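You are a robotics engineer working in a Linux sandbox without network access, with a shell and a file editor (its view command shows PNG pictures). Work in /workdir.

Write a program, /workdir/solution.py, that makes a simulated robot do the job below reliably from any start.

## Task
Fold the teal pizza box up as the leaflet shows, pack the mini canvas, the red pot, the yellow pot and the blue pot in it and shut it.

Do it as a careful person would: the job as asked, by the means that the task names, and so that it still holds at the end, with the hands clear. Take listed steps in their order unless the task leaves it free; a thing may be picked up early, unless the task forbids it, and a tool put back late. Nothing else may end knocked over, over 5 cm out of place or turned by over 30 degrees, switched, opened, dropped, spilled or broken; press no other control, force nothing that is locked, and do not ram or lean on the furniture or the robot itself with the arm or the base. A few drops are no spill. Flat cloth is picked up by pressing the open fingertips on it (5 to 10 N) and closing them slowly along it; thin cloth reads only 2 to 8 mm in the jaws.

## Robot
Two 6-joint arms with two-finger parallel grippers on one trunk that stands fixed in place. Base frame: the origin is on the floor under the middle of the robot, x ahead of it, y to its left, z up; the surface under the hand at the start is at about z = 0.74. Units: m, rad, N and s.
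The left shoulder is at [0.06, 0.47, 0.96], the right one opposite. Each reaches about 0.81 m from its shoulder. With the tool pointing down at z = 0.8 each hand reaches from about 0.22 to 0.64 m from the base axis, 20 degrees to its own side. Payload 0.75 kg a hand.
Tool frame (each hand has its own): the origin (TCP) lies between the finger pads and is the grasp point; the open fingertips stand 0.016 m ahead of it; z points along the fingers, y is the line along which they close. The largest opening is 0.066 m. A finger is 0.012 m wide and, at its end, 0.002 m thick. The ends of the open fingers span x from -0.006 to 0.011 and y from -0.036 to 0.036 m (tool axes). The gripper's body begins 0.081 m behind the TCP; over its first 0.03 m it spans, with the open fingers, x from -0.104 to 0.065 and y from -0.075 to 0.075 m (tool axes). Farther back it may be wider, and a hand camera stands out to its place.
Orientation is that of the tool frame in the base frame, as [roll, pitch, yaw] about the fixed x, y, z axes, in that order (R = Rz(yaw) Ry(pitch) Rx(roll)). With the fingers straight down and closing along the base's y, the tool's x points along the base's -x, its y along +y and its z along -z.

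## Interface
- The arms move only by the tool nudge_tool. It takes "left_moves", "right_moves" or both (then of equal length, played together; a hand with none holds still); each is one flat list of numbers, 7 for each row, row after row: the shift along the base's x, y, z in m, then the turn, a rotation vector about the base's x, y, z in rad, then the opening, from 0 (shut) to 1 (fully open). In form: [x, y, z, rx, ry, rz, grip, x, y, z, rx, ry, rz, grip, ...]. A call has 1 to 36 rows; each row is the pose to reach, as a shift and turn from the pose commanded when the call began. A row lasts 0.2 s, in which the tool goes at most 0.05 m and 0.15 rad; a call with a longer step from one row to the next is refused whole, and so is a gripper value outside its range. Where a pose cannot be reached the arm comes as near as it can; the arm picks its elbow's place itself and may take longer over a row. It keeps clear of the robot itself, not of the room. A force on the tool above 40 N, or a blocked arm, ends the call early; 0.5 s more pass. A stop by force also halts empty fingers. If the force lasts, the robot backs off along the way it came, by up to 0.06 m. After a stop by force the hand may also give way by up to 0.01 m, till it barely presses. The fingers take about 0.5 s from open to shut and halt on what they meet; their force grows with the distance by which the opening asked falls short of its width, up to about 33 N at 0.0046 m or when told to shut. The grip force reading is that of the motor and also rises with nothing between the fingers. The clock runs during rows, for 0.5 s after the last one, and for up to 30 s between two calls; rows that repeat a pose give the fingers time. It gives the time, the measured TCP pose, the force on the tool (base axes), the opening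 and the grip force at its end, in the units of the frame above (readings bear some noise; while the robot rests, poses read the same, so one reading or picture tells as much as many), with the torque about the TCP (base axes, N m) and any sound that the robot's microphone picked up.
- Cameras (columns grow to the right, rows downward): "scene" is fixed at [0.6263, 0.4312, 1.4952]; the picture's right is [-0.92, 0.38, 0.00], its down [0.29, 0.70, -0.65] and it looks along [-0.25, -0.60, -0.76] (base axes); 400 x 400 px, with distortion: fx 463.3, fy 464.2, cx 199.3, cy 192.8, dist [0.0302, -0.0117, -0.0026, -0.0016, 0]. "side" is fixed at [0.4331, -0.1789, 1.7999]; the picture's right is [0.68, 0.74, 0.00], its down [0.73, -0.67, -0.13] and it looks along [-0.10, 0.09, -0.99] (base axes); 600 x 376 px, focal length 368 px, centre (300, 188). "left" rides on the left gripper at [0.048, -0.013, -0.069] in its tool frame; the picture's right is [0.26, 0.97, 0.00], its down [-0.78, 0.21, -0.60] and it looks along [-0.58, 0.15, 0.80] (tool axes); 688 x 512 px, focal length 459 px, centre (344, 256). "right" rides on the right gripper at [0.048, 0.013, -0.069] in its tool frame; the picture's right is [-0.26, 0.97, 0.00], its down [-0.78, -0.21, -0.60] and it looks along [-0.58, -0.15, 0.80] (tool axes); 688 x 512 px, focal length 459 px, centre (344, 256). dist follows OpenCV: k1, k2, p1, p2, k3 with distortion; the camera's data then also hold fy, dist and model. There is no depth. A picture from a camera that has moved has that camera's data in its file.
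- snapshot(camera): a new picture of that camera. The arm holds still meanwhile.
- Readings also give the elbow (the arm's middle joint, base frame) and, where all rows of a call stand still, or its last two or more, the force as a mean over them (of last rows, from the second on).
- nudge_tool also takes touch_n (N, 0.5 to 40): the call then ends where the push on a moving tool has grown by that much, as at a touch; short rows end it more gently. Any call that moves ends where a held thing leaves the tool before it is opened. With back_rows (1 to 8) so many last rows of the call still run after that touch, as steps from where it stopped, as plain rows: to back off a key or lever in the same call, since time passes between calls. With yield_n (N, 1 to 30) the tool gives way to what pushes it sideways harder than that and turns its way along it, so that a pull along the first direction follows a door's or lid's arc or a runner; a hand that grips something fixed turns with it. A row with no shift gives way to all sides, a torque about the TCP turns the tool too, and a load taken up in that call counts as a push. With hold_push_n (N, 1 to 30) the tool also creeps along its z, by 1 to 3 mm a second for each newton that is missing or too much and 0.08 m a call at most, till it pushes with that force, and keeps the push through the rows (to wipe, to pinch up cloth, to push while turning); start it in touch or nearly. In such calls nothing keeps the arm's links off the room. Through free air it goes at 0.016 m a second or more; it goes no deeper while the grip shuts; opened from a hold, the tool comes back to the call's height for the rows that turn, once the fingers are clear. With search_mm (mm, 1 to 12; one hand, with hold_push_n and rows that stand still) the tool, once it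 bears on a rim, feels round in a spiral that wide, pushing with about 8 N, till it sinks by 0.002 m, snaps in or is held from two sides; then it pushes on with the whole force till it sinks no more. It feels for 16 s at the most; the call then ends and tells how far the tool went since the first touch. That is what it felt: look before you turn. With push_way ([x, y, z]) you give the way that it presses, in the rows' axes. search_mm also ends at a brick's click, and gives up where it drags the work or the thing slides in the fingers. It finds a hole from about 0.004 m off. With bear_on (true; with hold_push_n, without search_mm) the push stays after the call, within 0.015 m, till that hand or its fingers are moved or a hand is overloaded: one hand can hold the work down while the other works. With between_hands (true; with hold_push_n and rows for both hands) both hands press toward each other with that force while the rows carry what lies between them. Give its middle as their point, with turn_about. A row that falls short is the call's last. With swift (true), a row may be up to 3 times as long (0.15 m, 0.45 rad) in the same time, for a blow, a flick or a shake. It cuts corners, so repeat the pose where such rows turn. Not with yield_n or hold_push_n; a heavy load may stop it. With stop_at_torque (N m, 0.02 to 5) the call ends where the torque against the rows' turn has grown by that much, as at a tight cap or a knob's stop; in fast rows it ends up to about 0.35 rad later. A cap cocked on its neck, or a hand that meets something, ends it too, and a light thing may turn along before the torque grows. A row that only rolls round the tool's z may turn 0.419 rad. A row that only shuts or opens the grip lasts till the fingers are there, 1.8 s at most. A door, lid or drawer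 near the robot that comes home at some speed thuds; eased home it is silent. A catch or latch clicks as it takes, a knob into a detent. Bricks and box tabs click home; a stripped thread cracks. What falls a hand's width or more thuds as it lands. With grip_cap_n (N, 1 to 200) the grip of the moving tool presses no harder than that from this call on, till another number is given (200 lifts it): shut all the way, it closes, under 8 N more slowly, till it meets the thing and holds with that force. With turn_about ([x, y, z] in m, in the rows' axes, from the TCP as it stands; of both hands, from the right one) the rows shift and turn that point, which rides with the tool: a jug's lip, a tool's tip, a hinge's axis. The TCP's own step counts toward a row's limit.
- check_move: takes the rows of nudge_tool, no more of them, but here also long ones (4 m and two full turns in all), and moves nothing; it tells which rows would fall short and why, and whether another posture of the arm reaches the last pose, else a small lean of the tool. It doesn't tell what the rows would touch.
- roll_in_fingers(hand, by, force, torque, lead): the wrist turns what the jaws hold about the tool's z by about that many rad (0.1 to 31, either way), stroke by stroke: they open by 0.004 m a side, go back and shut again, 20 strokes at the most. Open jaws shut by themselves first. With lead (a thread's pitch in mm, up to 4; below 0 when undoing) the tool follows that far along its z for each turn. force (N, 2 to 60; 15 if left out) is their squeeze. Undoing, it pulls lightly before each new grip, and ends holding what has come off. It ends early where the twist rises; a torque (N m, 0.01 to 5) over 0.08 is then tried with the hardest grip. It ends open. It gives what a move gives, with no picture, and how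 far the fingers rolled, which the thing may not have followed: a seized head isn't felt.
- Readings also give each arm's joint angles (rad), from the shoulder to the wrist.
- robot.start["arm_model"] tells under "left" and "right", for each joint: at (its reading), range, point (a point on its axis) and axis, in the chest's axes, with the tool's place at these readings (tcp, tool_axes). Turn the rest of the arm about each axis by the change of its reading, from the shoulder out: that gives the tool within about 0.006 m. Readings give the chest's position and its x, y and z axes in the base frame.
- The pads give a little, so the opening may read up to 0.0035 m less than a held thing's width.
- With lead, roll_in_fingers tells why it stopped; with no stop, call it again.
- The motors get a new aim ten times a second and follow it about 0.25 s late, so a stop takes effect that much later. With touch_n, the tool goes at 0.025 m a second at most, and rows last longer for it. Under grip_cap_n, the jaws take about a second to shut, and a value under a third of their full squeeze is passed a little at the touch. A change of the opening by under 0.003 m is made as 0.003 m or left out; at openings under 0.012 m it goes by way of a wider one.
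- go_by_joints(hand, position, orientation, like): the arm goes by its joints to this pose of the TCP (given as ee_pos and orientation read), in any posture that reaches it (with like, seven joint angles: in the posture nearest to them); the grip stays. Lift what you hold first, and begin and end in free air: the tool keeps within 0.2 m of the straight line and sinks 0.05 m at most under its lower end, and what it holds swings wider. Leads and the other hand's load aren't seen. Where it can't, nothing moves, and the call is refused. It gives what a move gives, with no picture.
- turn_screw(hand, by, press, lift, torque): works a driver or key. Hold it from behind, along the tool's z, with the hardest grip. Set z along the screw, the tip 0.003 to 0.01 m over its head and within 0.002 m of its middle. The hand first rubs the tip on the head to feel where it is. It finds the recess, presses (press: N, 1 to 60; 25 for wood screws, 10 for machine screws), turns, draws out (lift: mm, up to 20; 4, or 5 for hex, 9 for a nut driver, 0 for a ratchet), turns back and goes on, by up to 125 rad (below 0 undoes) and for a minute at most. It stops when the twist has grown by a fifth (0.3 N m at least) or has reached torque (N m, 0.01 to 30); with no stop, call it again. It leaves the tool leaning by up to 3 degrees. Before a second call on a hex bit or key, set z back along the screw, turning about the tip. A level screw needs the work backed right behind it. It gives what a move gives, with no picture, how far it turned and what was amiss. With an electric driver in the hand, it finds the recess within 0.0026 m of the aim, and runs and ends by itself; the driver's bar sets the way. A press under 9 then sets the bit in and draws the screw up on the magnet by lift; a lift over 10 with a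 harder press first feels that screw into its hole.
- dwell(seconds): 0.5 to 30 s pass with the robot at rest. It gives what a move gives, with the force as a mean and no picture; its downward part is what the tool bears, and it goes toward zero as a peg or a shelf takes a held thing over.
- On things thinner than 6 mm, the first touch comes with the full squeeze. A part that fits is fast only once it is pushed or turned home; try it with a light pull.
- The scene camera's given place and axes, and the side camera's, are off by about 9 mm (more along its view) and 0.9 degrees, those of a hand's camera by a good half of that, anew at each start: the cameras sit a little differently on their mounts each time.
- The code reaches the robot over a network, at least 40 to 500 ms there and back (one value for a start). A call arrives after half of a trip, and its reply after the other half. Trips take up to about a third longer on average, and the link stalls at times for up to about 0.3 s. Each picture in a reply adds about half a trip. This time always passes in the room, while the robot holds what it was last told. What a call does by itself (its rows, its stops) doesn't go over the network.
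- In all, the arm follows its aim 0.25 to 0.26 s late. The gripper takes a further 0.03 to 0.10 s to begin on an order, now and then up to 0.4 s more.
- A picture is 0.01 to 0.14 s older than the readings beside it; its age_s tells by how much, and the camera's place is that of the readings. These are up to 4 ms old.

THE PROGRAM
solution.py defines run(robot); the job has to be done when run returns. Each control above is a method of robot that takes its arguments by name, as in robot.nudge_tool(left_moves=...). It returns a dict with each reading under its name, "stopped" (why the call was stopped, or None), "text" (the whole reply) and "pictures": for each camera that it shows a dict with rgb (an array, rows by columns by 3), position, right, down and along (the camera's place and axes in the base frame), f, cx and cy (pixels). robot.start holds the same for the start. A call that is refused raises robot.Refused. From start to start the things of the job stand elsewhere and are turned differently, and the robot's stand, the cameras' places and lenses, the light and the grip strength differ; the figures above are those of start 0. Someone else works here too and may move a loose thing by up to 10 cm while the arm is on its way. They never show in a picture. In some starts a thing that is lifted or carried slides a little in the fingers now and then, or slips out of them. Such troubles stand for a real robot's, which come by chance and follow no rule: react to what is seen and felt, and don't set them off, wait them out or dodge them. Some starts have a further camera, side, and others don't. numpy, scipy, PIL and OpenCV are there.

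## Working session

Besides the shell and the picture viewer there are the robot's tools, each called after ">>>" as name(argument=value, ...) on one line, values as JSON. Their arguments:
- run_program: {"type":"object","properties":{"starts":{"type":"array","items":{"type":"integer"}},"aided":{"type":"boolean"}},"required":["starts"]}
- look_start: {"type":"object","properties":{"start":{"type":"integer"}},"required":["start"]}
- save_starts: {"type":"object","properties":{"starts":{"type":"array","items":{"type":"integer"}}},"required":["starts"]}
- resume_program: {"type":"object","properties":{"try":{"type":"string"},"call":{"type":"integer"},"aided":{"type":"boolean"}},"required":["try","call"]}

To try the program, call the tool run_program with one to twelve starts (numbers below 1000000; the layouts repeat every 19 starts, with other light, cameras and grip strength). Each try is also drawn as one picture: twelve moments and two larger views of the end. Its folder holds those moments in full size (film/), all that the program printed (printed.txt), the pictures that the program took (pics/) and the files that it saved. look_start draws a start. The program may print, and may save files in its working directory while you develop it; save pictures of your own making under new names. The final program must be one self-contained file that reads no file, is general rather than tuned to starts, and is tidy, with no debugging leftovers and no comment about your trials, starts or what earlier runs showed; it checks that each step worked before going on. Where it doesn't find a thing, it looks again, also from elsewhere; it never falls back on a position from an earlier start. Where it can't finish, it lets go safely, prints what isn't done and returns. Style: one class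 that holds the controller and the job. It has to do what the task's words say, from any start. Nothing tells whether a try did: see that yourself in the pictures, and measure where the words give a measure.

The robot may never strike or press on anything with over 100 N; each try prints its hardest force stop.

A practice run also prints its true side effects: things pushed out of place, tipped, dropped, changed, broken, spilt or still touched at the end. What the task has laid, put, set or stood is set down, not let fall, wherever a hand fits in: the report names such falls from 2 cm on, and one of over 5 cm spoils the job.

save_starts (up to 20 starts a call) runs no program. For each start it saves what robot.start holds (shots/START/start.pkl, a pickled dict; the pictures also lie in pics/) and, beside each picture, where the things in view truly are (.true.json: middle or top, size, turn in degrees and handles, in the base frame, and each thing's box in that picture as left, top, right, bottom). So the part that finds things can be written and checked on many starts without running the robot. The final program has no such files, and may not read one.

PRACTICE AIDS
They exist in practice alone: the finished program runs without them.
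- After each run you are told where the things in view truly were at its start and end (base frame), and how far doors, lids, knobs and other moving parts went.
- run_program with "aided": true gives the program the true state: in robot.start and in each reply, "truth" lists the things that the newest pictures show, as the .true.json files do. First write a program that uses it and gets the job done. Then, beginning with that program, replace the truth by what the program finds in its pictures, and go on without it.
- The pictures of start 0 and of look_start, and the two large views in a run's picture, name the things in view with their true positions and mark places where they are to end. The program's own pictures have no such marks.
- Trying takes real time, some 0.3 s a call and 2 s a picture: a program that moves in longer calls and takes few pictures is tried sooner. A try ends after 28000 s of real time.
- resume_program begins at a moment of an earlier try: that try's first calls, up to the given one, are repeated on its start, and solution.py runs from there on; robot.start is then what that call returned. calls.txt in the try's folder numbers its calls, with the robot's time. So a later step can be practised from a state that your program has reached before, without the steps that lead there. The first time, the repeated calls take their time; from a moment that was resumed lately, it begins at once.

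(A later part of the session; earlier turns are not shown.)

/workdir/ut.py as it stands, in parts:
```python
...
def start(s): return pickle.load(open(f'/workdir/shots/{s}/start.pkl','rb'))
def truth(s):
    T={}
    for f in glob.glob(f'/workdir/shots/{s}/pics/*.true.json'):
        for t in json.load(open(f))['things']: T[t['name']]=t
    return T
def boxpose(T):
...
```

```bash
cd /workdir; cat dev4.py dev5.py dev6.py solution.py
```

```text
from dev3 import *
class D4(D3):
    def ratchet(s,h,out,hinge,L,along,look,name,tops=(9,12,14,18,26,46),a0=7,F=20,tilt=0,jump=True,last=46,tries=14,v=0):
        u=hd(out); t=np.cross(Z,u); R0=lean(tool(look),tilt,out+90); a=hinge-a0; o=min(66,L+a0+7); r0=9
        def P(r,o,g=None,f=F,z=4.5,y=0):
            R=Rz(rad(y))@lean(R0,r,out+180); Fv=-f*Z; arm=-np.sign(R[:,1]@u)*R[:,1]*o/2000+R[:,2]*0.014
            return s.F(u*a+t*along+Z*z,R,-u,o,None if g is None else max(g,0),np.r_[Fv,np.clip((r-r0-1.5)/4,0,1)*np.cross(arm,Fv)])
        T=lambda: (s.B.T@s.r[h+'_torque'])@t
        O=lambda: s.r[h+'_opening']*1000; G=lambda: s.r[h+'_finger_force']
        say=lambda x: print(f"{x}:{s.ang(name):.0f}/o{O():.0f}/g{G():.0f}",end=' ')
        arc=lambda r1,r2,*a,**k: [P(x,*a,**k) for x in np.linspace(r1,r2,int(abs(r2-r1)/5)+2)[1:]]
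        go=lambda x,**k: s.path(**{h:x},**k)
        r=-1.5
        if jump: s.jump(h,*P(r,o,z=70)[:2])
        go(P(r,o,f=0,z=12)); s.settle(h)
        go([P(r,o,f=2,z=5),P(r,o)],v=0.006); s.sh('press',h)
        while T()<0 and r<4: r+=1.5; go(P(r,o))
        while T()>-0.15 and r>-9: r-=0.7; go(P(r,o))
        r0=r+0.4; print(f'r0 {r0:.1f}',end=' '); k=0; th=0; done=False; w0=None
        for n in range(tries):
            r=r0+(1.2 if th>3 else 0); w=a0+L*np.cos(rad(th))+1.5
            go([P(r,o),P(r,w,w-9)],hold=2,kw=dict(grip_cap_n=10 if th<15 else 15))
            for i in range(3):
                if G()>6: break
                w=O(); go(P(r,w-3,w-9),hold=2)
            say('\ngrip'); w=O()
            if th<12 and k>0 and w-L*np.cos(rad(th))<a0-4:
                d=a0-1-(w-L*np.cos(rad(th))); go([P(r,w,o),P(r,o),P(r,o,f=0,z=8)]); a-=d; go([P(r,o,f=0,z=8),P(r,o,f=2,z=5),P(r,o)]); print(f'shift {d:.1f}',end=''); continue
            if th>24:
                for i in range(10):
                    go([P(r,w-1,w-9,y=7),P(r,w-3,w-12,y=-7),P(r,w-4,w-12)],w=.14); say('wig'); gain=w-O(); w=O()
                    if w<8 or gain<2.5: break
                if w<8: done=True; break
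            top=tops[min(k,len(tops)-1)]; w2=w-a0*(1-np.cos(rad(top)))
            go([P(r+top*x,w+(w2-w)*x*x,w-9+(w2-w)*x*x) for x in np.linspace(0,1,int(top/5)+2)[1:]],w=0.08); say(f'up{top}')
            if G()>3 or O()<w-12 and th>24:
                rest=max(th,0.57*(th+top*1.1-12)); rb=r+rest-th+2.5; th=rest; k+=1; w=O()
                go(arc(r+top,rb,w,w-9)+[P(rb,x,f=12) for x in np.linspace(w,o,4)[1:]]+arc(rb,r0+1,o))
            else:
                k=max(k-1,0); th=max(0,th-2)
                go([P(r+top,w,o,f=12),P(r+top,w,o,f=12)]+arc(r+top,r+8,w,o,f=12)+[P(r+8,o)]+arc(r+8,r0+1,o))
            say('back')
        w=o
        if done:
            r0=-5; a=hinge-1.4; w=3
            go(arc(1,last,w,0,f=6)); say('top'); go(arc(last,0,w,0,f=4)); w=45
        go(P(0,w,f=0,z=9)); s.up(h); s.sh('\ndone',h)
from dev4 import *
class D5(D4):
    def hold(s,h,x,y,R,push=20,high=90,jump=True):
        z=4.5+4.8*abs(R[2,0])
        if jump: s.jump(h,*s.W((x,y,high),R)[:2])
        else: s.path(**{h:s.W((x,y,high),R,66)})
        s.path(**{h:s.W((x,y,12),R,66)}); s.settle(h,n=1)
        s.path(**{h:[s.W((x,y,z),R,66,-2*Z),s.W((x,y,z-1),R,66,-push*Z)]},v=0.006); s.sh('hold',h)
    def unhold(s,h,z=90):
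        p=s.goal[h][0].copy(); s.path(**{h:[(p+Z*.004,),(np.r_[p[:2],.74+z/1000],)]})
    def under(s,x=55):
        h='right'; R=tool(-90)
        s.path(right=[s.W((92,-20,95),R,50)]); s.path(right=s.W((92,-20,25),R,50)); s.settle(h,n=1)
        s.path(right=[s.W((90,-20,25),R,25),s.W((88,-20,25),R,0)],hold=4,kw=dict(grip_cap_n=18)); s.sh('clamp',h)
        L=tool(180,58,270); P=lambda y,z:s.F((x,y,z),L,hd(270),66)
        s.jump('left',*P(-240,70)[:2]); s.path(left=P(-230,7),kw=dict(grip_cap_n=200)); s.settle('left'); s.sh('pre','left')
        s.path(right=s.W((88,-20,50),R,0)); s.sh('lift',h)
        s.path(left=P(-182,6)); s.sh('under','left')
        s.path(right=[s.W((88,-20,32),R,0),s.W((90,-20,32),R,50),s.W((90,-20,32),R,50),s.W((90,-20,100),R,50)]); s.sh('down',h)
    def front1(s,x=55):
        P=lambda r,a,l,xx=x:s.F((xx,-91.5-r*np.cos(rad(a)),1.4+r*np.sin(rad(a))),tool(180,l,270),hd(270),66)
        for r,a,l in((88,15,58),(75,30,58),(60,45,58),(48,65,52),(44,85,48),(44,93,45)):
            s.path(left=P(r,a,l),v=.012)
        s.call('dwell',seconds=4); s.sh('up','left')
        s.path(left=[P(44,80,48),P(48,55,52),P(60,35,58),P(130,20,58)]); s.sh('rest','left')
    def front2(s,x=0,way=((-175,60,50,40),(-140,62,50,40),(-110,76,45,50),(-80,80,35,60),(-62,70,20,60),(-58,55,5,60),(-64,36,0,42),(-72,27,0,24),(-79,22,0,14),(-83,20,0,8))):
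        for y,z,l,o in way:
            s.path(left=s.F((x,y,z),tool(180,l,270),hd(90),o),v=.012); s.sh(f'{y},{z}','left',parts='Rs Ls Rfe Lfe fw top iw')
    def curl(s,way,x=0,d=36,k=.16):
        for fw,top,iw,l,o in way:
            e=lambda a:np.array([0,-np.cos(rad(a)),np.sin(rad(a))]); n=e(fw+top+iw+90)
            p=np.array([x,-91.5,1.4])+51*e(fw)+6.9*e(fw+top)+d*e(fw+top+iw)-2*n
            f=k*min(1,top/14)/d*1000*n
            if o is None: o=np.clip(p[1]+95+max(p[2]-38,0),10,66)
            s.path(left=s.F(p,tool(180,l,270),hd(90),o,None,f),v=.012); s.sh(f'{fw},{top},{iw}','left',parts='Rs Ls Rfe Lfe fw top iw'); s.snap('side' if 'side' in s.robot.start['pictures'] else 'scene') if 0 else 0
    def over(s,h,out,y,look=-90,top=160,f=8,r=38,hinge=86.5,dwell=0,start=55):
        u=hd(out); R=tool(look)
        def A(th,f=0,gap=0):
            e=u*np.cos(rad(th))+Z*np.sin(rad(th)); n=-u*np.sin(rad(th))+Z*np.cos(rad(th))
            p=u*hinge+Z*1.4+np.array([0,y,0])+e*r-n*(2+gap)
            if th<90: p=p+u*(51.3-r)*np.cos(rad(th))
            return s.F(p,R,u,66,None,f*n)
        if start: p=A(start,0,8); s.jump(h,np.r_[p[0][:2],.83],p[1]); s.path(**{h:p}); s.settle(h,n=1)
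        s.path(**{h:[A(x,np.interp(x,[65,110,min(136,top-1),top],[0,3,3,f])) for x in np.linspace(65,top,8)]},v=.015,hold=2); s.sh(f'top{top} {f}',h)
        for i in range(0,dwell,30): s.call('dwell',seconds=min(30,dwell-i)); s.sh('dwell',h)
        s.path(**{h:[A(x,np.interp(x,[85,125],[0,3])) for x in np.linspace(top,85,5)[1:]]+[A(70,0,5)]},v=.02); s.sh('rest',h)
from dev5 import *
X=np.array([1.,0,0]); Y=np.array([0,1.,0])
def lidf(b,l=0):
    return np.array([0,91.5+51.3*np.cos(rad(b)),1.4+51.3*np.sin(rad(b))]),Rx(rad(b+l))
def frame(z,y): return np.array([np.cross(y,z),y,z]).T
def wingpose(sx,w,sg,b,l=0,c=32,s0=128,d0=24,back=0):
    H,L=lidf(b,l); Wn=L@Ry(-sx*rad(w)); a=np.cos(rad(c))*Y+np.sin(rad(c))*sx*X
    return H+L@np.array([82*sx,s0,0])+Wn@(sx*d0*X+back*a),Wn@frame(-a,sg*Z)
def flappose(f,sg,b,l=0,d0=12,x=0,back=0):
    H,L=lidf(b,l); Fl=L@Rx(rad(f))
    return H+L@np.array([x,173.1,0])+Fl@Y*(d0+back),Fl@frame(-Y,sg*Z)
class D6(D5):
    def grab(s,x=0):
        R=tool(180); s.path(left=s.W((x,-88,75),R,40)); s.path(left=s.W((x,-88,22),R,40)); s.settle('left',n=1)
        s.path(left=s.W((x,-88,22),R,0),hold=4,kw=dict(grip_cap_n=20)); s.sh('grab','left')
    def tilted(s,a,f=0):
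        Q=Rx(rad(a)); o=np.array([0,-93.,0]); return s.W(o+Q@(np.array([0,-88,22.])-o),Q@tool(180),0,-f*Z)
    def raise_lid(s,tilt=14):
        s.path(left=[s.tilted(a,2) for a in np.linspace(0,tilt,3)[1:]]); s.sh('tilt','left')
        P=lambda y,z,l:s.F((0,y,z),tool(180,l,90),hd(90),66)
        s.jump('right',*P(385,90,58)[:2]); s.path(right=P(375,30,58),kw=dict(grip_cap_n=200)); s.path(right=P(325,30,58)); s.sh('under','right')
        A=lambda b,l,r=232:P(91.5+r*np.cos(rad(b))+2*np.sin(rad(b)),r*np.sin(rad(b)),l)
        s.path(left=s.tilted(0,8),right=A(20,55)); s.sh('20','right','left')
        for b,l in((45,48),(70,35),(92,25)): s.path(right=A(b,l)); s.sh(f'{b}','right')
        s.call('dwell',seconds=6)
        s.path(right=[A(70,35),A(42,48),A(42,48,290)]); s.sh('rest','right')
    def beta(s):
        for k in('lid','lid flap','left lid wing','right lid wing'):
            if k in s.seen:
                p=s.B.T@(np.array(s.tr[k]['centre' if k=='lid' else 'pivot'])-s.c)*1000; return np.degrees(np.arctan2(p[2]-1.4,p[1]-91.5)),k
        return 33.3,None
    def turn(s,x,y,yaw):
        s.c=np.array([x,y,.74]); s.B=Rz(rad(yaw)); s.path(left=[s.tilted(1,0),s.tilted(0,8)]); s.sh('turn','left'); s.fix()
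    def wing(s,sx,sg,b0,b,top=150,**k):
        P=lambda w,o,back=0,b=b:s.W(*wingpose(sx,w,sg,b,0,back=back,**k),o)
        nm='Rw Lw lid flap'
        s.glide('right',*P(0,66,110,b0)[:2],1); s.path(right=P(0,66,0,b0)); s.settle('right',n=1); s.sh('at','right',parts=nm)
        s.path(right=P(0,0,0,b0),hold=4,kw=dict(grip_cap_n=200)); s.sh('clamp','right',parts=nm); s.path(right=P(0,0))
        for w in np.linspace(0,top,6)[1:]:
            s.path(right=[P(x,0) for x in np.linspace(w-top/5,w,4)[1:]],w=.14); s.sh(f'w{w:.0f} b{s.beta()[0]:.0f}','right',parts=nm)
        s.call('dwell',seconds=7); s.sh('dwell','right',parts=nm)
        s.path(right=[P(x,0) for x in np.linspace(top,.6*top,6)[1:]],w=.14); s.path(right=P(.6*top,0,0,b0)); s.path(right=[P(.6*top,30,0,b0),P(.6*top,30,0,b0),P(.6*top,30,120,b0)]); s.sh(f'rest b{s.beta()[0]:.0f}','right',parts=nm)
    def tip_up(s,a):
        s.path(left=[s.tilted(x,8) for x in np.linspace(0,a,4)[1:]]); s.sh('tip','left')
        t=s.tr['teal pizza box']; s.c=np.array(t['centre']); s.B=Rz(rad(t['yaw']))@Rx(rad(t['tilt'])); s.c=s.c-s.B@Z*.0014; print('beta',s.beta())
    def flap(s,b0,b,top=120):
        P=lambda f,o,back=0,b=b:s.W(*flappose(f,1,b,0,back=back),o)
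        nm='Rw Lw lid flap'
        s.glide('right',*P(0,66,70,b0)[:2],1); s.path(right=P(0,66,0,b0)); s.settle('right',n=1); s.sh('at','right',parts=nm)
        s.path(right=P(0,0,0,b0),hold=4,kw=dict(grip_cap_n=200)); s.sh('clamp','right',parts=nm); s.path(right=P(0,0))
        for w in np.linspace(0,top,5)[1:]:
            s.path(right=[P(x,0) for x in np.linspace(w-top/4,w,4)[1:]],w=.14); s.sh(f'f{w:.0f} b{s.beta()[0]:.0f}','right',parts=nm)
        s.call('dwell',seconds=7); s.sh('dwell','right',parts=nm)
        s.path(right=[P(x,0) for x in np.linspace(top,.6*top,6)[1:]],w=.14); s.path(right=P(.6*top,0,0,b0)); s.path(right=[P(.6*top,30,0,b0),P(.6*top,30,0,b0),P(.6*top,30,70,b0)]); s.sh(f'rest b{s.beta()[0]:.0f}','right',parts=nm)
    def glide(s,h,p,R,o=None):
        q0=s.joints(h,*s.goal[h]); q1=s.joints(h,p,R); n=int(abs(q1-q0).max()/.12)+1
        s.path(**{h:[(*s.tip(h,q0+(q1-q0)*i/n),o) for i in range(1,n+1)]},v=.045,w=.14)
    def shut(s):
        nm='bw lid Rw Lw flap top'; L=tool(180,45,270)
        s.path(left=[s.W((0,-88,22),tool(180),30)]*2+[s.W((0,-88,80),tool(180),30),s.W((0,-84,75),L,0)]); s.fix()
        s.path(left=[s.W((0,-84,60),L,0),s.W((0,-84,54),L,0,-8*Z)],v=.008); s.sh('roof','left',parts=nm)
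        def A(th,r,l,gap=0,f=0):
            H,Lf=lidf(min(th,90),max(th-90,0)); return s.F(H+Lf@np.array([0,r,-2-gap]),tool(180,l,90),hd(270),np.interp(th,[95,130],[66,0]),None,f*Lf[:,2])
        s.glide('right',*A(40,260,45)[:2],1); s.path(right=[A(20,230,58),A(20,162,58)]); s.sh('behind','right',parts=nm)
        for th,r,l in((45,158,58),(70,150,50),(90,130,38),(110,100,30),(130,85,25),(145,80,25),(158,80,25)):
            s.path(right=A(th,r,l,f=1),v=.012); s.sh(f'{th}','right',parts=nm)
        s.path(left=[s.W((0,-100,62),L,0),s.W((0,-105,92),L,0)]); s.sh('ready','left',parts=nm)
        s.path(left=s.W((0,-68,98),L,0,(0,2,0)),v=.008); s.sh('tuck','left',parts=nm)
        s.path(left=s.W((0,-76,62),L,0,(0,2,0)),right=A(170,80,25,f=2),v=.006); s.sh('in','left','right',parts=nm)
        s.path(left=[s.W((0,-110,66),L,0),s.W((0,-140,100),L,0)]); s.sh('out','left',parts=nm)
        s.path(right=A(180,80,25,f=12),v=.005,hold=2); s.sh('down','right',parts=nm)
        s.call('dwell',seconds=7)
        s.path(right=[A(180,80,25,2),A(180,80,25,60)],v=.01); s.sh('free','right',parts=nm)
        s.call('dwell',seconds=5); s.sh('later','right',parts=nm)
import sys; sys.path.insert(0,'/workdir')
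from dev6 import *
def run(robot):
    s=D6(robot,(58,282)); s.fix()
    s.shut(); s.snap('scene')
```

```bash
cd /workdir; cat ut.py sv.py cal17.py flatfit.py fing.py chk.py; ls shots/17 shots/17/pics; cat shots/17/pics/*scene*.true.json | head -c 3500
```

```text
import pickle,json,glob,cv2,numpy as np
from scipy.spatial.transform import Rotation as Rot
np.set_printoptions(precision=4,suppress=True,linewidth=170)
def start(s): return pickle.load(open(f'/workdir/shots/{s}/start.pkl','rb'))
def truth(s):
    T={}
    for f in glob.glob(f'/workdir/shots/{s}/pics/*.true.json'):
        for t in json.load(open(f))['things']: T[t['name']]=t
    return T
def boxpose(T):
    "x,y,yaw fitted to the part centres"
    if isinstance(T,list): T={t['name']:t for t in T}
    L={'left side':(-86.5,0),'right side':(86.5,0),'inner wall':(0,-149.4),'right front ear':(112.6,-88.3),'left front ear':(-112.6,-88.3),'left back ear':(-112.6,88.3),'right back ear':(112.6,88.3),'wall top':(0,-142.5),'front wall':(0,-91.5),'back wall':(0,91.5),'lid':(0,142.8),'lid flap':(0,315.9)}
    A=[(0,0)];B=[T['teal pizza box']['centre'][:2]]
    for k,v in L.items():
        if 'teal pizza box '+k in T: A.append(v);B.append(T['teal pizza box '+k]['pivot'][:2])
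    A=np.array(A)/1000;B=np.array(B); a=A-A.mean(0);b=B-B.mean(0)
    th=np.arctan2((a[:,0]*b[:,1]-a[:,1]*b[:,0]).sum(),(a*b).sum())
    R=np.array([[np.cos(th),-np.sin(th)],[np.sin(th),np.cos(th)]])
    return np.r_[B.mean(0)-R@A.mean(0),th]
def proj(p,X):
    d=X-p['position']; z=d@p['along']; x=d@p['right']/z; y=d@p['down']/z
    if 'dist' in p:
        k1,k2,p1,p2,k3=p['dist']; r=x*x+y*y; g=1+k1*r+k2*r*r+k3*r**3
        x,y=x*g+2*p1*x*y+p2*(r+2*x*x),y*g+p1*(r+2*y*y)+2*p2*x*y
    return np.stack([p['f']*x+p['cx'],p.get('fy',p['f'])*y+p['cy']],-1)
def rect(p,bp,sc=2,ext=(-170,170,-230,390),z=0.743):
    xs=np.arange(ext[0],ext[1],1/sc)/1000; ys=np.arange(ext[3],ext[2],-1/sc)/1000
    x,y=np.meshgrid(xs,ys); c,s=np.cos(bp[2]),np.sin(bp[2])
    X=np.stack([bp[0]+c*x-s*y,bp[1]+s*x+c*y,x*0+z],-1)
    u=proj(p,X).astype(np.float32)
    return cv2.remap(p['rgb'],u[...,0],u[...,1],cv2.INTER_CUBIC)
def save(n,im): cv2.imwrite('/workdir/v/'+n+'.png',np.ascontiguousarray(im[...,::-1]) if im.ndim==3 else im)
def tile(ims,n):
    h=max(i.shape[0] for i in ims);w=max(i.shape[1] for i in ims)
    ims=[np.pad(i,((0,h-i.shape[0]),(0,w-i.shape[1]),(0,0))) for i in ims]
    while len(ims)%n: ims.append(ims[0]*0)
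    return np.vstack([np.hstack(ims[i:i+n]) for i in range(0,len(ims),n)])
import sys,glob,os
from ut import *
r=sorted(glob.glob('/workdir/runs/*'))[-1] if len(sys.argv)<2 or sys.argv[1]=='-' else glob.glob('/workdir/runs/'+sys.argv[1]+'*')[0]
F=[f for f in sorted(glob.glob(r+'/pics/*.png')) if not os.path.basename(f).startswith('000')]
if len(sys.argv)>2: F=eval('F['+sys.argv[2]+']')
n=3 if len(F)<=6 else 4 if len(F)<=16 else 5; w=1500//n
I=[]
for f in F:
    im=cv2.imread(f)[...,::-1]; im=(255*(im/255)**0.7).astype(np.uint8)
    k=min(w/im.shape[1],w*.75/im.shape[0]); im=cv2.resize(im,None,fx=k,fy=k,interpolation=cv2.INTER_AREA)
    cv2.putText(im,os.path.basename(f)[:-4],(3,14),0,0.5,(255,255,0),1); I.append(im)
save('a',tile(I,n)); print(r)
from flatfit import *
from dev0 import *
from scipy.optimize import least_squares
out=pickle.load(open('v/cal17.pkl','rb'))
TIPC={'left':([-6.9,1.1,4.85],[-7.2,-2,-6.4]),'right':([2.6,-1,7.35],[-2.5,7.6,7.0])}
res_={}
for h in SG:
    O=[o for o in out if o[0]==h]
    cp=np.array([.048,.0126*SG[h],-.07])+np.array(TIPC[h][0])/1000
    s=SG[h]; M=Rv(np.array(TIPC[h][1])/1000)@np.array([[-.2556*s,.9668,0],[-.7757,-.205*s,-.5968],[-.5768,-.1527*s,.8024]]).T
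    def res(x):
        r=[]
        for _,rd,c,s_,sd,m in O:
            t=adj(rd['pictures'][h],c); R=np.c_[t['right'],t['down'],t['along']]@M.T
            tip=t['position']+R@([.0038,0,.0125]-cp)
            P2,R2=fk(h,q6(rd,h)+x[:6])
            r.append(np.r_[(tip-P2-R2@x[6:9]-x[9:12])*1000,np.degrees(rv(R@(R2@Rv(x[12:15])).T))*2])
        return np.r_[np.ravel(r),x*10]
    o=least_squares(res,np.zeros(15),loss='soft_l1'); print(h,o.x*1000,o.fun[:-15].reshape(-1,6).std(0)); res_[h]=o.x
pickle.dump(res_,open('v/c17.pkl','wb'))
from ut import *
from dev0 import Rv,rv,Rz
HALF=[(0,-199.5),(31,-199.5),(31,-202),(65,-202),(65,-199.5),(81,-199.5),(83,-149.4),(85,-142.5)]
SIL=[[(0,-199),(29,-199)],[(33,-201.7),(61,-201.7)],[(66,-199),(81,-199),(83.4,-151)],[(90,-148),(126,-148),(136,-127.5),(136,-90)],[(137.8,-88),(137.8,88)],[(136,90),(136,127.5),(126,148),(92,148)],[(100,158.5),(108,168),(125,198.5),(125,293),(84,311.3)],[(77,318),(65.5,358),(0,358)]]
LIN=[[(86.5,-86),(86.5,86)],[(0,-93),(84,-93)],[(0,90),(84,90)],[(0,141.3),(80,141.3)],[(0,314.4),(76,314.4)],[(82,150),(82,308)],[(92,86.8),(136,86.8)],[(92,-89.8),(136,-89.8)]]
DARK=[[(32,-84.4),(63,-84.4)],[(88.6,-94),(88.6,-140)],[(88,94),(88,140)]]
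def samples():
    P=[];D=[];K=[]
    for k,L in enumerate((SIL,LIN,DARK)):
        for pl in L:
            for a,b in zip(pl,pl[1:]):
                a,b=np.array(a,float),np.array(b,float); n=max(1,int(np.linalg.norm(b-a)/4)); d=(b-a)/np.linalg.norm(b-a)
                for t in (np.arange(n)+.5)/n:
                    p=a+(b-a)*t; o=np.array([d[1],-d[0]])
                    P+=[p,p*[-1,1]];D+=[o,o*[-1,1]];K+=[k,k]
    return np.array(P)/1000,np.array(D),np.array(K)
P,N,K=samples()
def feats(rgb):
    f=cv2.GaussianBlur(rgb.astype(np.float32),(0,0),0.8)
    T=(f[...,1]-f[...,0])/(f[...,1]+f[...,0]+8)
    return T,np.log(f[...,1]+6)
def adj(p,x):
    R=Rv(x[3:]); q=dict(p); q['position']=p['position']+x[:3]
    for k in('right','down','along'): q[k]=R@p[k]
    return q
def fit(p,bp,mask,x0=None,z=0.7428):
    T,G=feats(p['rgb']); H,W=T.shape
    X=np.c_[P,np.zeros(len(P))]@Rz(bp[2]).T+[bp[0],bp[1],z]; X2=X+np.c_[N,np.zeros(len(P))]@Rz(bp[2]).T*1e-3
    Gb=cv2.GaussianBlur(G,(0,0),1.5)
    def run(x,rad):
        for r in rad:
            q=adj(p,x); u=proj(q,X); n=proj(q,X2)-u
            t=proj(q,X+np.cross([0,0,1],X2-X))-u; t/=np.linalg.norm(t,axis=1,keepdims=True); sc=(n*t[:,::-1]*[1,-1]).sum(1); n=t[:,::-1]*[1,-1]*np.sign(sc)[:,None]; sc=abs(sc)
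            ok=((X-q['position'])@q['along']>0.03)&(u[:,0]>4)&(u[:,0]<W-5)&(u[:,1]>4)&(u[:,1]<H-5)
            ok[ok]&=~mask[u[ok,1].astype(int),u[ok,0].astype(int)]
            i=np.flatnonzero(ok)
            if len(i)<10: return x,0,0
            s=np.arange(-r,r+1.)
            def smp(I,off):
                w=(u[i,None]+n[i,None]*(s[None,:]+off[:,None])[...,None]).astype(np.float32)
                return cv2.remap(I,w[...,0].copy(),w[...,1].copy(),cv2.INTER_LINEAR,borderMode=cv2.BORDER_REPLICATE)
            o=np.ones(len(i)); wd=np.maximum(sc[i]*3.5,3)
            S=np.where((K[i]==0)[:,None],(smp(T,-1.5*o)-smp(T,1.5*o))*(smp(T,3*o)<-0.03)/0.3,
              np.where((K[i]==1)[:,None],(np.minimum(smp(Gb,wd),smp(Gb,-wd))-smp(Gb,0*o))*(smp(T,0*o)>0.1)/0.06,
                 (np.minimum(smp(T,wd*1.3),smp(T,-wd*1.3))-(smp(T,0*o)+smp(T,wd*.4)+smp(T,-wd*.4))/3)/0.25))
            S=S*(smp(mask.astype(np.float32),0*o)==0)
            j=S.argmax(1); w=np.clip(S.max(1),0,1)**2; d=s[j]
            J=np.stack([((proj(adj(p,x+e*1e-5),X[i])-u[i])*n[i]).sum(1)/1e-5 for e in np.eye(6)],1)
            pr=np.diag(1/np.array([.02]*3+[.1]*3)**2); dx=np.zeros(6)
            for c in (r,r/2,r/4,max(r/6,1)):
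                ww=w/(1+((d-J@dx)/c)**2)**2/max(1,r/5)**2; A=J.T@(J*ww[:,None])+pr
                dx=np.linalg.solve(A,J.T@(ww*d)-pr@x)
            x=x+dx
        return x,(w*(abs(d)<2.5)).sum()-0.3*len(i),np.sqrt(np.diag(np.linalg.inv(A)))
    rng=np.random.default_rng(0); best=None
    for k in range(12 if x0 is None else 1):
        x=(np.r_[rng.normal(size=3)*.005,rng.normal(size=3)*.04]*(k>0)) if x0 is None else x0
        o=run(x,[40,40,25,25,15,10,6,4,4])
        if best is None or o[1]>best[1]: best=o
    return best,proj(adj(p,best[0]),X)
from ut import *
from dev0 import *
from scipy.optimize import least_squares
st,log=pickle.load(open('runs/003_start17/log.pkl','rb'))
obs={'left':[(.0659,-1,0,168,101),(.0659,-1,1,167,154),(.0659,1,0,523,190),(.0659,1,1,500,233),(.033,-1,0,265,126),(.033,-1,1,258,174),(.033,1,0,442,170),(.033,1,1,424,212),(.0099,-1,0,329,142),(.0099,1,0,382,156)],
'right':[(.0659,-1,0,185,243),(.0659,-1,1,206,281),(.0659,1,0,524,162),(.0659,1,1,525,206),(.033,-1,0,263,225),(.033,-1,1,279,266),(.033,1,0,431,183),(.033,1,1,437,226),(.0099,-1,0,319,211),(.0099,1,0,370,197)]}
C={}
for h in SG:
    p=st['pictures'][h]; P,R=pose(st,h)
    C[h]=(R.T@(p['position']-P),R.T@np.c_[p['right'],p['down'],p['along']],p['f'])
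    print(h,C[h][0],C[h][1].T.ravel(),p['f'])
CR={'left':np.radians([-.44,-.1,-.7]),'right':np.radians([.45,.42,-.47])}
CP={'left':np.array([-7.2,.4,5])/1000,'right':np.array([2.9,-1,7.2])/1000}
def cam(h,x): 
    M=Rv(x[3:6])@C[h][1]; return dict(position=C[h][0]+x[:3],right=M[:,0],down=M[:,1],along=M[:,2],f=C[h][2],cx=344,cy=256)
def res(x):
    r=[]
    for k,h in enumerate(SG):
        c=cam(h,x[6*k:6*k+6])
        for o,s,w,u,v in obs[h]: r+=list(proj(c,np.array([x[12+w],s*(o/2+x[16]),x[14+w]]))-[u,v])
        r+=list((x[6*k:6*k+3]-CP[h])/0.002)+list((x[6*k+3:6*k+6]-CR[h])/0.004)
    return np.array(r)
o=least_squares(res,np.r_[np.zeros(12),0.005,-.005,.016,.016,0]); print(o.x*1000,o.fun.round(1))
def back(h,o_,s,u,v):
    k=list(SG).index(h); c=cam(h,o.x[6*k:6*k+6]); d=c['along']+c['right']*(u-344)/c['f']+c['down']*(v-256)/c['f']
    return ((c['position']+d*(s*(o_/2+o.x[16])-c['position'][1])/d[1])*1000).round(1)
print('far edge',back('left',.0659,1,565,511),back('left',.0659,-1,0,441),back('right',.0659,-1,158,511),back('right',.0659,1,688,489))
print('near edge',back('left',.0659,1,688,301),back('left',.033,1,688,375),back('right',.0659,1,688,305),back('right',.033,1,595,383),back('left',.033,-1,75,264),back('right',.033,-1,163,440))
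# outer silhouette edges: planes through the camera, tip; intersect them
Ns=[]
for h,o_,s,a,b in [('left',.0659,-1,(166,99),(0,101)),('left',.033,-1,(262,124),(0,152)),('left',.0099,-1,(325,140),(0,220)),('left',.0659,1,(525,190),(688,286)),('left',.033,1,(445,170),(688,300)),('left',.0099,1,(385,155),(688,316)),('right',.0659,1,(528,159),(688,183)),('right',.033,1,(436,180),(688,259)),('right',.0099,1,(374,195),(688,347)),('right',.0659,-1,(182,242),(0,350)),('right',.033,-1,(260,223),(0,405)),('right',.0099,-1,(316,210),(0,473))]:
    k=list(SG).index(h); c=cam(h,o.x[6*k:6*k+6]); d=[c['along']+c['right']*(u-344)/c['f']+c['down']*(v-256)/c['f'] for u,v in(a,b)]
    n=np.cross(*d)*[1,s,1]; n/=np.linalg.norm(n); Ns.append(np.r_[n,n@(c['position']*[1,s,1]-[0,o_/2,0])])
Ns=np.array(Ns)
for z in(0.016,0,-0.02,-0.04):
    r=np.linalg.lstsq(Ns[:,:2],Ns[:,3]-Ns[:,2]*z); print(z,r[0]*1000,np.sqrt(r[1]/12)*1000)
from dev2 import *
np.set_printoptions(precision=2,suppress=True,linewidth=170)
def Q(h,p,R,c=(.39,-.035),yaw=180):
    B=Rz(rad(yaw)); q=ik(h,np.array([*c,.74])+B@np.array(p)/1000,B@R)
    return None if q is None else q
if __name__=='__main__':
  for look in (0,180):
    for x,y,z,l in((55,-210,35,58),(55,-140,64,58),(55,-62,74,45),(0,-187,41,50),(0,-130,56,45),(0,-105,63,35),(0,-90,60,20),(0,-88,20,0)):
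        print(look,x,y,z,l,Q('left',(x,y,z),tool(look,l,270)))
shots/17:
pics
start.pkl

shots/17/pics:
000_left.json
000_left.png
000_left.true.json
000_right.json
000_right.png
000_right.true.json
000_scene.json
000_scene.png
000_scene.true.json
000_side.json
000_side.png
000_side.true.json
{"time_s": 0.0, "things": [{"name": "teal pizza box", "centre": [0.408, -0.032, 0.741], "size": [0.173, 0.183, 0.003], "yaw": 177.0, "tilt": 0, "foot_top_z": [0.74, 0.743], "box": [131, 174, 227, 242]}, {"name": "mini canvas", "centre": [0.551, 0.341, 0.749], "size": [0.052, 0.076, 0.018], "yaw": -136.0, "tilt": 0, "foot_top_z": [0.74, 0.758], "box": [161, 106, 191, 124]}, {"name": "teal pizza box inside", "top": [0.408, -0.034, 0.743], "size": [0.146, 0.146], "yaw": 177.0}, {"name": "red pot", "centre": [0.433, 0.311, 0.75], "size": [0.041, 0.041, 0.02], "yaw": -96.0, "tilt": 0, "foot_top_z": [0.74, 0.76], "box": [134, 119, 149, 133]}, {"name": "yellow pot", "centre": [0.379, 0.222, 0.75], "size": [0.041, 0.041, 0.02], "yaw": -60.0, "tilt": 0, "foot_top_z": [0.74, 0.76], "box": [125, 140, 140, 153]}, {"name": "blue pot", "centre": [0.285, 0.218, 0.75], "size": [0.041, 0.041, 0.02], "yaw": -122.0, "tilt": 0, "foot_top_z": [0.74, 0.76], "box": [90, 147, 107, 161]}, {"name": "teal pizza box right side", "centre": [0.296, -0.026, 0.741], "moves": "turns", "axis": [0.06, 1.0, 0.0], "pivot": [0.322, -0.027, 0.741], "now": 0.0, "shut_open": [90.0, 0.0], "box": [111, 189, 151, 247]}, {"name": "teal pizza box right back ear", "centre": [0.289, -0.142, 0.741], "handles": [[0.292, -0.165, 0.741]], "moves": "turns", "axis": [-1.0, 0.06, 0.0], "pivot": [0.29, -0.114, 0.741], "now": 0.0, "shut_open": [90.0, 0.0], "box": [129, 241, 157, 266]}, {"name": "teal pizza box right front ear", "centre":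 [0.303, 0.091, 0.741], "handles": [[0.308, 0.114, 0.741]], "moves": "turns", "axis": [1.0, -0.06, 0.0], "pivot": [0.3, 0.062, 0.741], "now": -0.0, "shut_open": [90.0, 0.0], "box": [108, 175, 130, 194]}, {"name": "teal pizza box back wall", "centre": [0.401, -0.15, 0.741], "moves": "turns", "axis": [-1.0, 0.06, 0.0], "pivot": [0.402, -0.124, 0.741], "now": -0.0, "shut_open": [90.0, 0.0], "box": [152, 223, 236, 260]}, {"name": "teal pizza box front wall", "centre": [0.415, 0.085, 0.741], "moves": "turns", "axis": [1.0, -0.06, 0.0], "pivot": [0.413, 0.059, 0.741], "now": -0.0, "shut_open": [90.0, 0.0], "box": [126, 162, 198, 189]}, {"name": "teal pizza box wall top", "centre": [0.416, 0.113, 0.741], "moves": "turns", "axis": [1.0, -0.06, 0.0], "pivot": [0.416, 0.11, 0.741], "now": -0.0, "shut_open": [90.0, 0.0], "box": [127, 162, 191, 175]}, {"name": "teal pizza box inner wall", "centre": [0.418, 0.142, 0.741], "handles": [[0.419, 0.159, 0.741]], "moves": "turns", "axis": [1.0, -0.06, 0.0], "pivot": [0.417, 0.117, 0.741], "now": 0.0, "shut_open": [90.0, 0.0], "box": [123, 151, 189, 174]}, {"name": "teal pizza box right lid wing", "centre": [0.292, -0.259, 0.741], "handles": [[0.277, -0.27, 0.741]], "moves": "turns", "axis": [0.06, 1.0, 0.0], "pivot": [0.313, -0.257, 0.741], "now": 0.0, "shut_open": [90.0, 0.0], "box": [147, 261, 188, 329]}, {"name": "teal pizza box left side", "centre": [0.52, -0.039, 0.741], "moves": "turns", "axis": [-0.06, -1.0, 0.0], "pivot": [0.494, -0.038, 0.741], "now": 0.0, "shut_open": [90.0, 0.0], "box": [199, 172, 247, 222]}, {"name": "teal pizza box lid", "centre": [0.394, -0.261, 0.741], "moves": "turns", "axis": [-1.0, 0.06, 0.0], "pivot": [0.4, -0.175, 0.741], "now": 0.0, "shut_open": [90.0, 0.0], "box": [160, 239, 272, 332]}]}
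```

View /workdir/start0/pics/000_scene.png

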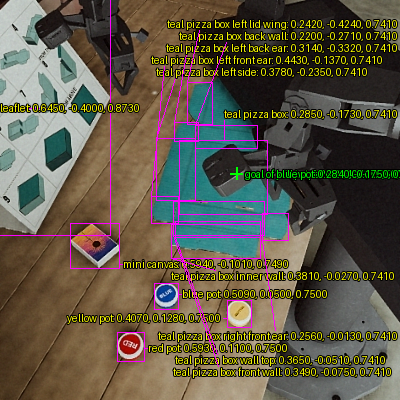

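```bash
cd /workdir; cat top.py; ls v; python3 -c "
from ut import *
for s in range(19):
    T=truth(s); st=start(s); b=boxpose(T)
    print(s,'box %.3f %.3f %.0f'%(b[0],b[1],np.degrees(b[2])%360),' '.join('%s(%.2f,%.2f)'%(k[:3],*T[k]['centre'][:2]) if k in T else k+'?' for k in ('mini canvas','red pot','yellow pot','blue pot')),[ (k,T[k]['centre'],T[k]['yaw']) for k in T if 'leaflet' in k], 'side' in st['pictures'], [k for k in T if 'pizza' not in k and 'pot' not in k and 'canvas' not in k and 'leaflet' not in k])
"
```

```text
from ut import *
I=[]
sc=0.33
for s in range(19):
    st=start(s); T=truth(s); p=st['pictures']['side']
    xs=np.arange(950,-50,-1/sc)/1000; ys=np.arange(700,-800,-1/sc)/1000
    y,x=np.meshgrid(ys,xs); u=proj(p,np.stack([x,y,x*0+.74],-1)).astype(np.float32)
    im=cv2.remap(p['rgb'],u[...,0],u[...,1],cv2.INTER_LINEAR); im=(255*(im/255)**0.6).astype(np.uint8)
    px=lambda P: np.c_[(700-P[:,1]*1000)*sc,(950-P[:,0]*1000)*sc].astype(np.int32)
    bp=boxpose(T); R=np.array([[np.cos(bp[2]),-np.sin(bp[2])],[np.sin(bp[2]),np.cos(bp[2])]])
    o=np.array([(83,-200),(87,-148),(137,-148),(137,148),(85,148),(125,198),(125,293),(80,314),(65,358)])/1000; o=np.r_[o,o[::-1]*[-1,1]]
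    cv2.polylines(im,[px(o@R.T+bp[:2])],1,(0,255,255))
    for k in('leaflet','mini canvas','red pot','yellow pot','blue pot'):
        if k in T:
            t=T[k]; a=np.radians(t['yaw']); R=np.array([[np.cos(a),-np.sin(a)],[np.sin(a),np.cos(a)]])
            cv2.polylines(im,[px(np.array([(1,1),(1,-1),(-1,-1),(-1,1)])*t['size'][:2]/2@R.T+t['centre'][:2])],1,(255,0,255))
    for sy in(.47,-.47): cv2.circle(im,tuple(px(np.array([[.06,sy]]))[0].tolist()),int(590*sc),(0,255,0))
    cv2.line(im,(0,int(760*sc)),(999,int(760*sc)),(255,0,0))
    cv2.putText(im,f'{s} y{np.degrees(bp[2])%360:.0f}',(3,14),0,0.5,(255,255,0),1); I.append(im)
save('a',tile(I[:12],3)); save('b',tile(I[12:],3))
a.png
b.png
c17.pkl
cal17.pkl
0 box 0.285 -0.173 147 min(0.59,-0.10) red(0.59,0.11) yel(0.41,0.13) blu(0.51,0.05) [('leaflet', [0.645, -0.4, 0.873], -126.0)] True []
1 box 0.400 -0.052 192 min(0.44,0.36) red(0.56,0.24) yel(0.31,0.32) blu(0.45,0.22) [] True []
2 box 0.310 -0.181 156 min(0.60,0.24) red(0.36,0.13) yel(0.53,0.15) blu(0.46,0.03) [] True []
3 box 0.294 -0.192 119 min(0.53,0.01) red(0.32,0.09) yel(0.57,-0.10) blu(0.44,0.19) [('leaflet', [0.557, -0.502, 0.873], -140.0)] True []
4 box 0.495 -0.113 179 min(0.60,0.30) red(0.55,0.21) yel(0.45,0.25) blu(0.40,0.39) [] True []
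5 box 0.480 -0.018 200 min(0.56,0.22) red(0.63,0.28) yel(0.46,0.27) blu(0.39,0.26) [] True []
6 box 0.353 -0.101 156 min(0.61,0.05) red(0.40,0.17) yel(0.57,-0.17) blu(0.60,0.17) [] True []
7 box 0.433 -0.260 114 min(0.66,0.16) red(0.46,-0.04) yel(0.55,-0.03) blu(0.36,-0.03) [] True []
8 box 0.284 -0.119 160 min(0.53,0.02) red(0.41,0.12) yel(0.51,-0.14) blu(0.62,0.14) [] True []
9 box 0.418 -0.090 190 min(0.35,0.24) red(0.36,0.36) yel(0.54,0.22) blu(0.25,0.26) [] True []
10 box 0.311 -0.148 113 min(0.63,0.19) red(0.50,0.26) yel(0.31,0.07) blu(0.47,0.08) [] True []
11 box 0.366 -0.043 213 min(0.40,0.24) red(0.30,0.22) yel(0.52,0.32) blu(0.57,0.21) [] True []
12 box 0.329 -0.249 99 min(0.58,0.08) red(0.38,-0.02) yel(0.58,-0.02) blu(0.48,-0.03) [] True []
13 box 0.341 -0.256 145 min(0.64,0.08) red(0.50,0.17) yel(0.51,-0.07) blu(0.55,-0.00) [('leaflet', [0.584, -0.426, 0.873], -133.0)] True []
14 box 0.379 -0.131 19 min(0.46,0.23) red(0.55,0.23) yel(0.25,0.32) blu(0.37,0.41) [] True []
15 box 0.418 -0.084 211 min(0.36,0.28) red(0.54,0.22) yel(0.61,0.33) blu(0.45,0.25) [] True []
16 box 0.351 -0.183 171 min(0.61,0.16) red(0.45,0.14) yel(0.58,0.01) blu(0.57,-0.14) [] True []
17 box 0.408 -0.032 177 min(0.55,0.34) red(0.43,0.31) yel(0.38,0.22) blu(0.28,0.22) [] True []
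18 box 0.505 -0.002 187 min(0.34,0.32) red(0.54,0.29) yel(0.47,0.30) blu(0.35,0.21) [] True []
```

```bash
cd /workdir; python3 top.py; python3 -c "
from ut import *
import json,glob
for s in range(19):
    for f in glob.glob(f'shots/{s}/pics/*.true.json'):
        for t in json.load(open(f))['things']:
            if 'leaf' in t['name']: print(s,f[-16:],t)
"; grep -h leaflet -r runs/*/ --include=*.txt | head -3
```

```text
0 0_side.true.json {'name': 'leaflet', 'centre': [0.645, -0.4, 0.873], 'size': [0.42, 0.193, 0.265], 'yaw': -126.0, 'tilt': 0, 'foot_top_z': [0.74, 1.005], 'box': [197, 302, 384, 376]}
0 _scene.true.json {'name': 'leaflet', 'centre': [0.645, -0.4, 0.873], 'size': [0.42, 0.193, 0.265], 'yaw': -126.0, 'tilt': 0, 'foot_top_z': [0.74, 1.005], 'box': [-12, -15, 110, 235]}
0 _right.true.json {'name': 'leaflet', 'centre': [0.645, -0.4, 0.873], 'size': [0.42, 0.193, 0.265], 'yaw': -126.0, 'tilt': 0, 'foot_top_z': [0.74, 1.005], 'box': [0, 76, 552, 512]}
0 0_left.true.json {'name': 'leaflet', 'centre': [0.645, -0.4, 0.873], 'size': [0.42, 0.193, 0.265], 'yaw': -126.0, 'tilt': 0, 'foot_top_z': [0.74, 1.005]}
3 0_side.true.json {'name': 'leaflet', 'centre': [0.557, -0.502, 0.873], 'size': [0.42, 0.193, 0.265], 'yaw': -140.0, 'tilt': 0, 'foot_top_z': [0.74, 1.005], 'box': [165, 0, 302, 130]}
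3 _scene.true.json {'name': 'leaflet', 'centre': [0.557, -0.502, 0.873], 'size': [0.42, 0.193, 0.265], 'yaw': -140.0, 'tilt': 0, 'foot_top_z': [0.74, 1.005], 'box': [-12, -19, 193, 145]}
3 _right.true.json {'name': 'leaflet', 'centre': [0.557, -0.502, 0.873], 'size': [0.42, 0.193, 0.265], 'yaw': -140.0, 'tilt': 0, 'foot_top_z': [0.74, 1.005], 'box': [0, 160, 318, 512]}
3 0_left.true.json {'name': 'leaflet', 'centre': [0.557, -0.502, 0.873], 'size': [0.42, 0.193, 0.265], 'yaw': -140.0, 'tilt': 0, 'foot_top_z': [0.74, 1.005]}
13 0_side.true.json {'name': 'leaflet', 'centre': [0.584, -0.426, 0.873], 'size': [0.42, 0.193, 0.265], 'yaw': -133.0, 'tilt': 0, 'foot_top_z': [0.74, 1.005], 'box': [373, 108, 471, 266]}
13 _scene.true.json {'name': 'leaflet', 'centre': [0.584, -0.426, 0.873], 'size': [0.42, 0.193, 0.265], 'yaw': -133.0, 'tilt': 0, 'foot_top_z': [0.74, 1.005], 'box': [52, 14, 223, 180]}
13 _right.true.json {'name': 'leaflet', 'centre': [0.584, -0.426, 0.873], 'size': [0.42, 0.193, 0.265], 'yaw': -133.0, 'tilt': 0, 'foot_top_z': [0.74, 1.005], 'box': [0, 0, 559, 512]}
13 0_left.true.json {'name': 'leaflet', 'centre': [0.584, -0.426, 0.873], 'size': [0.42, 0.193, 0.265], 'yaw': -133.0, 'tilt': 0, 'foot_top_z': [0.74, 1.005]}
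```

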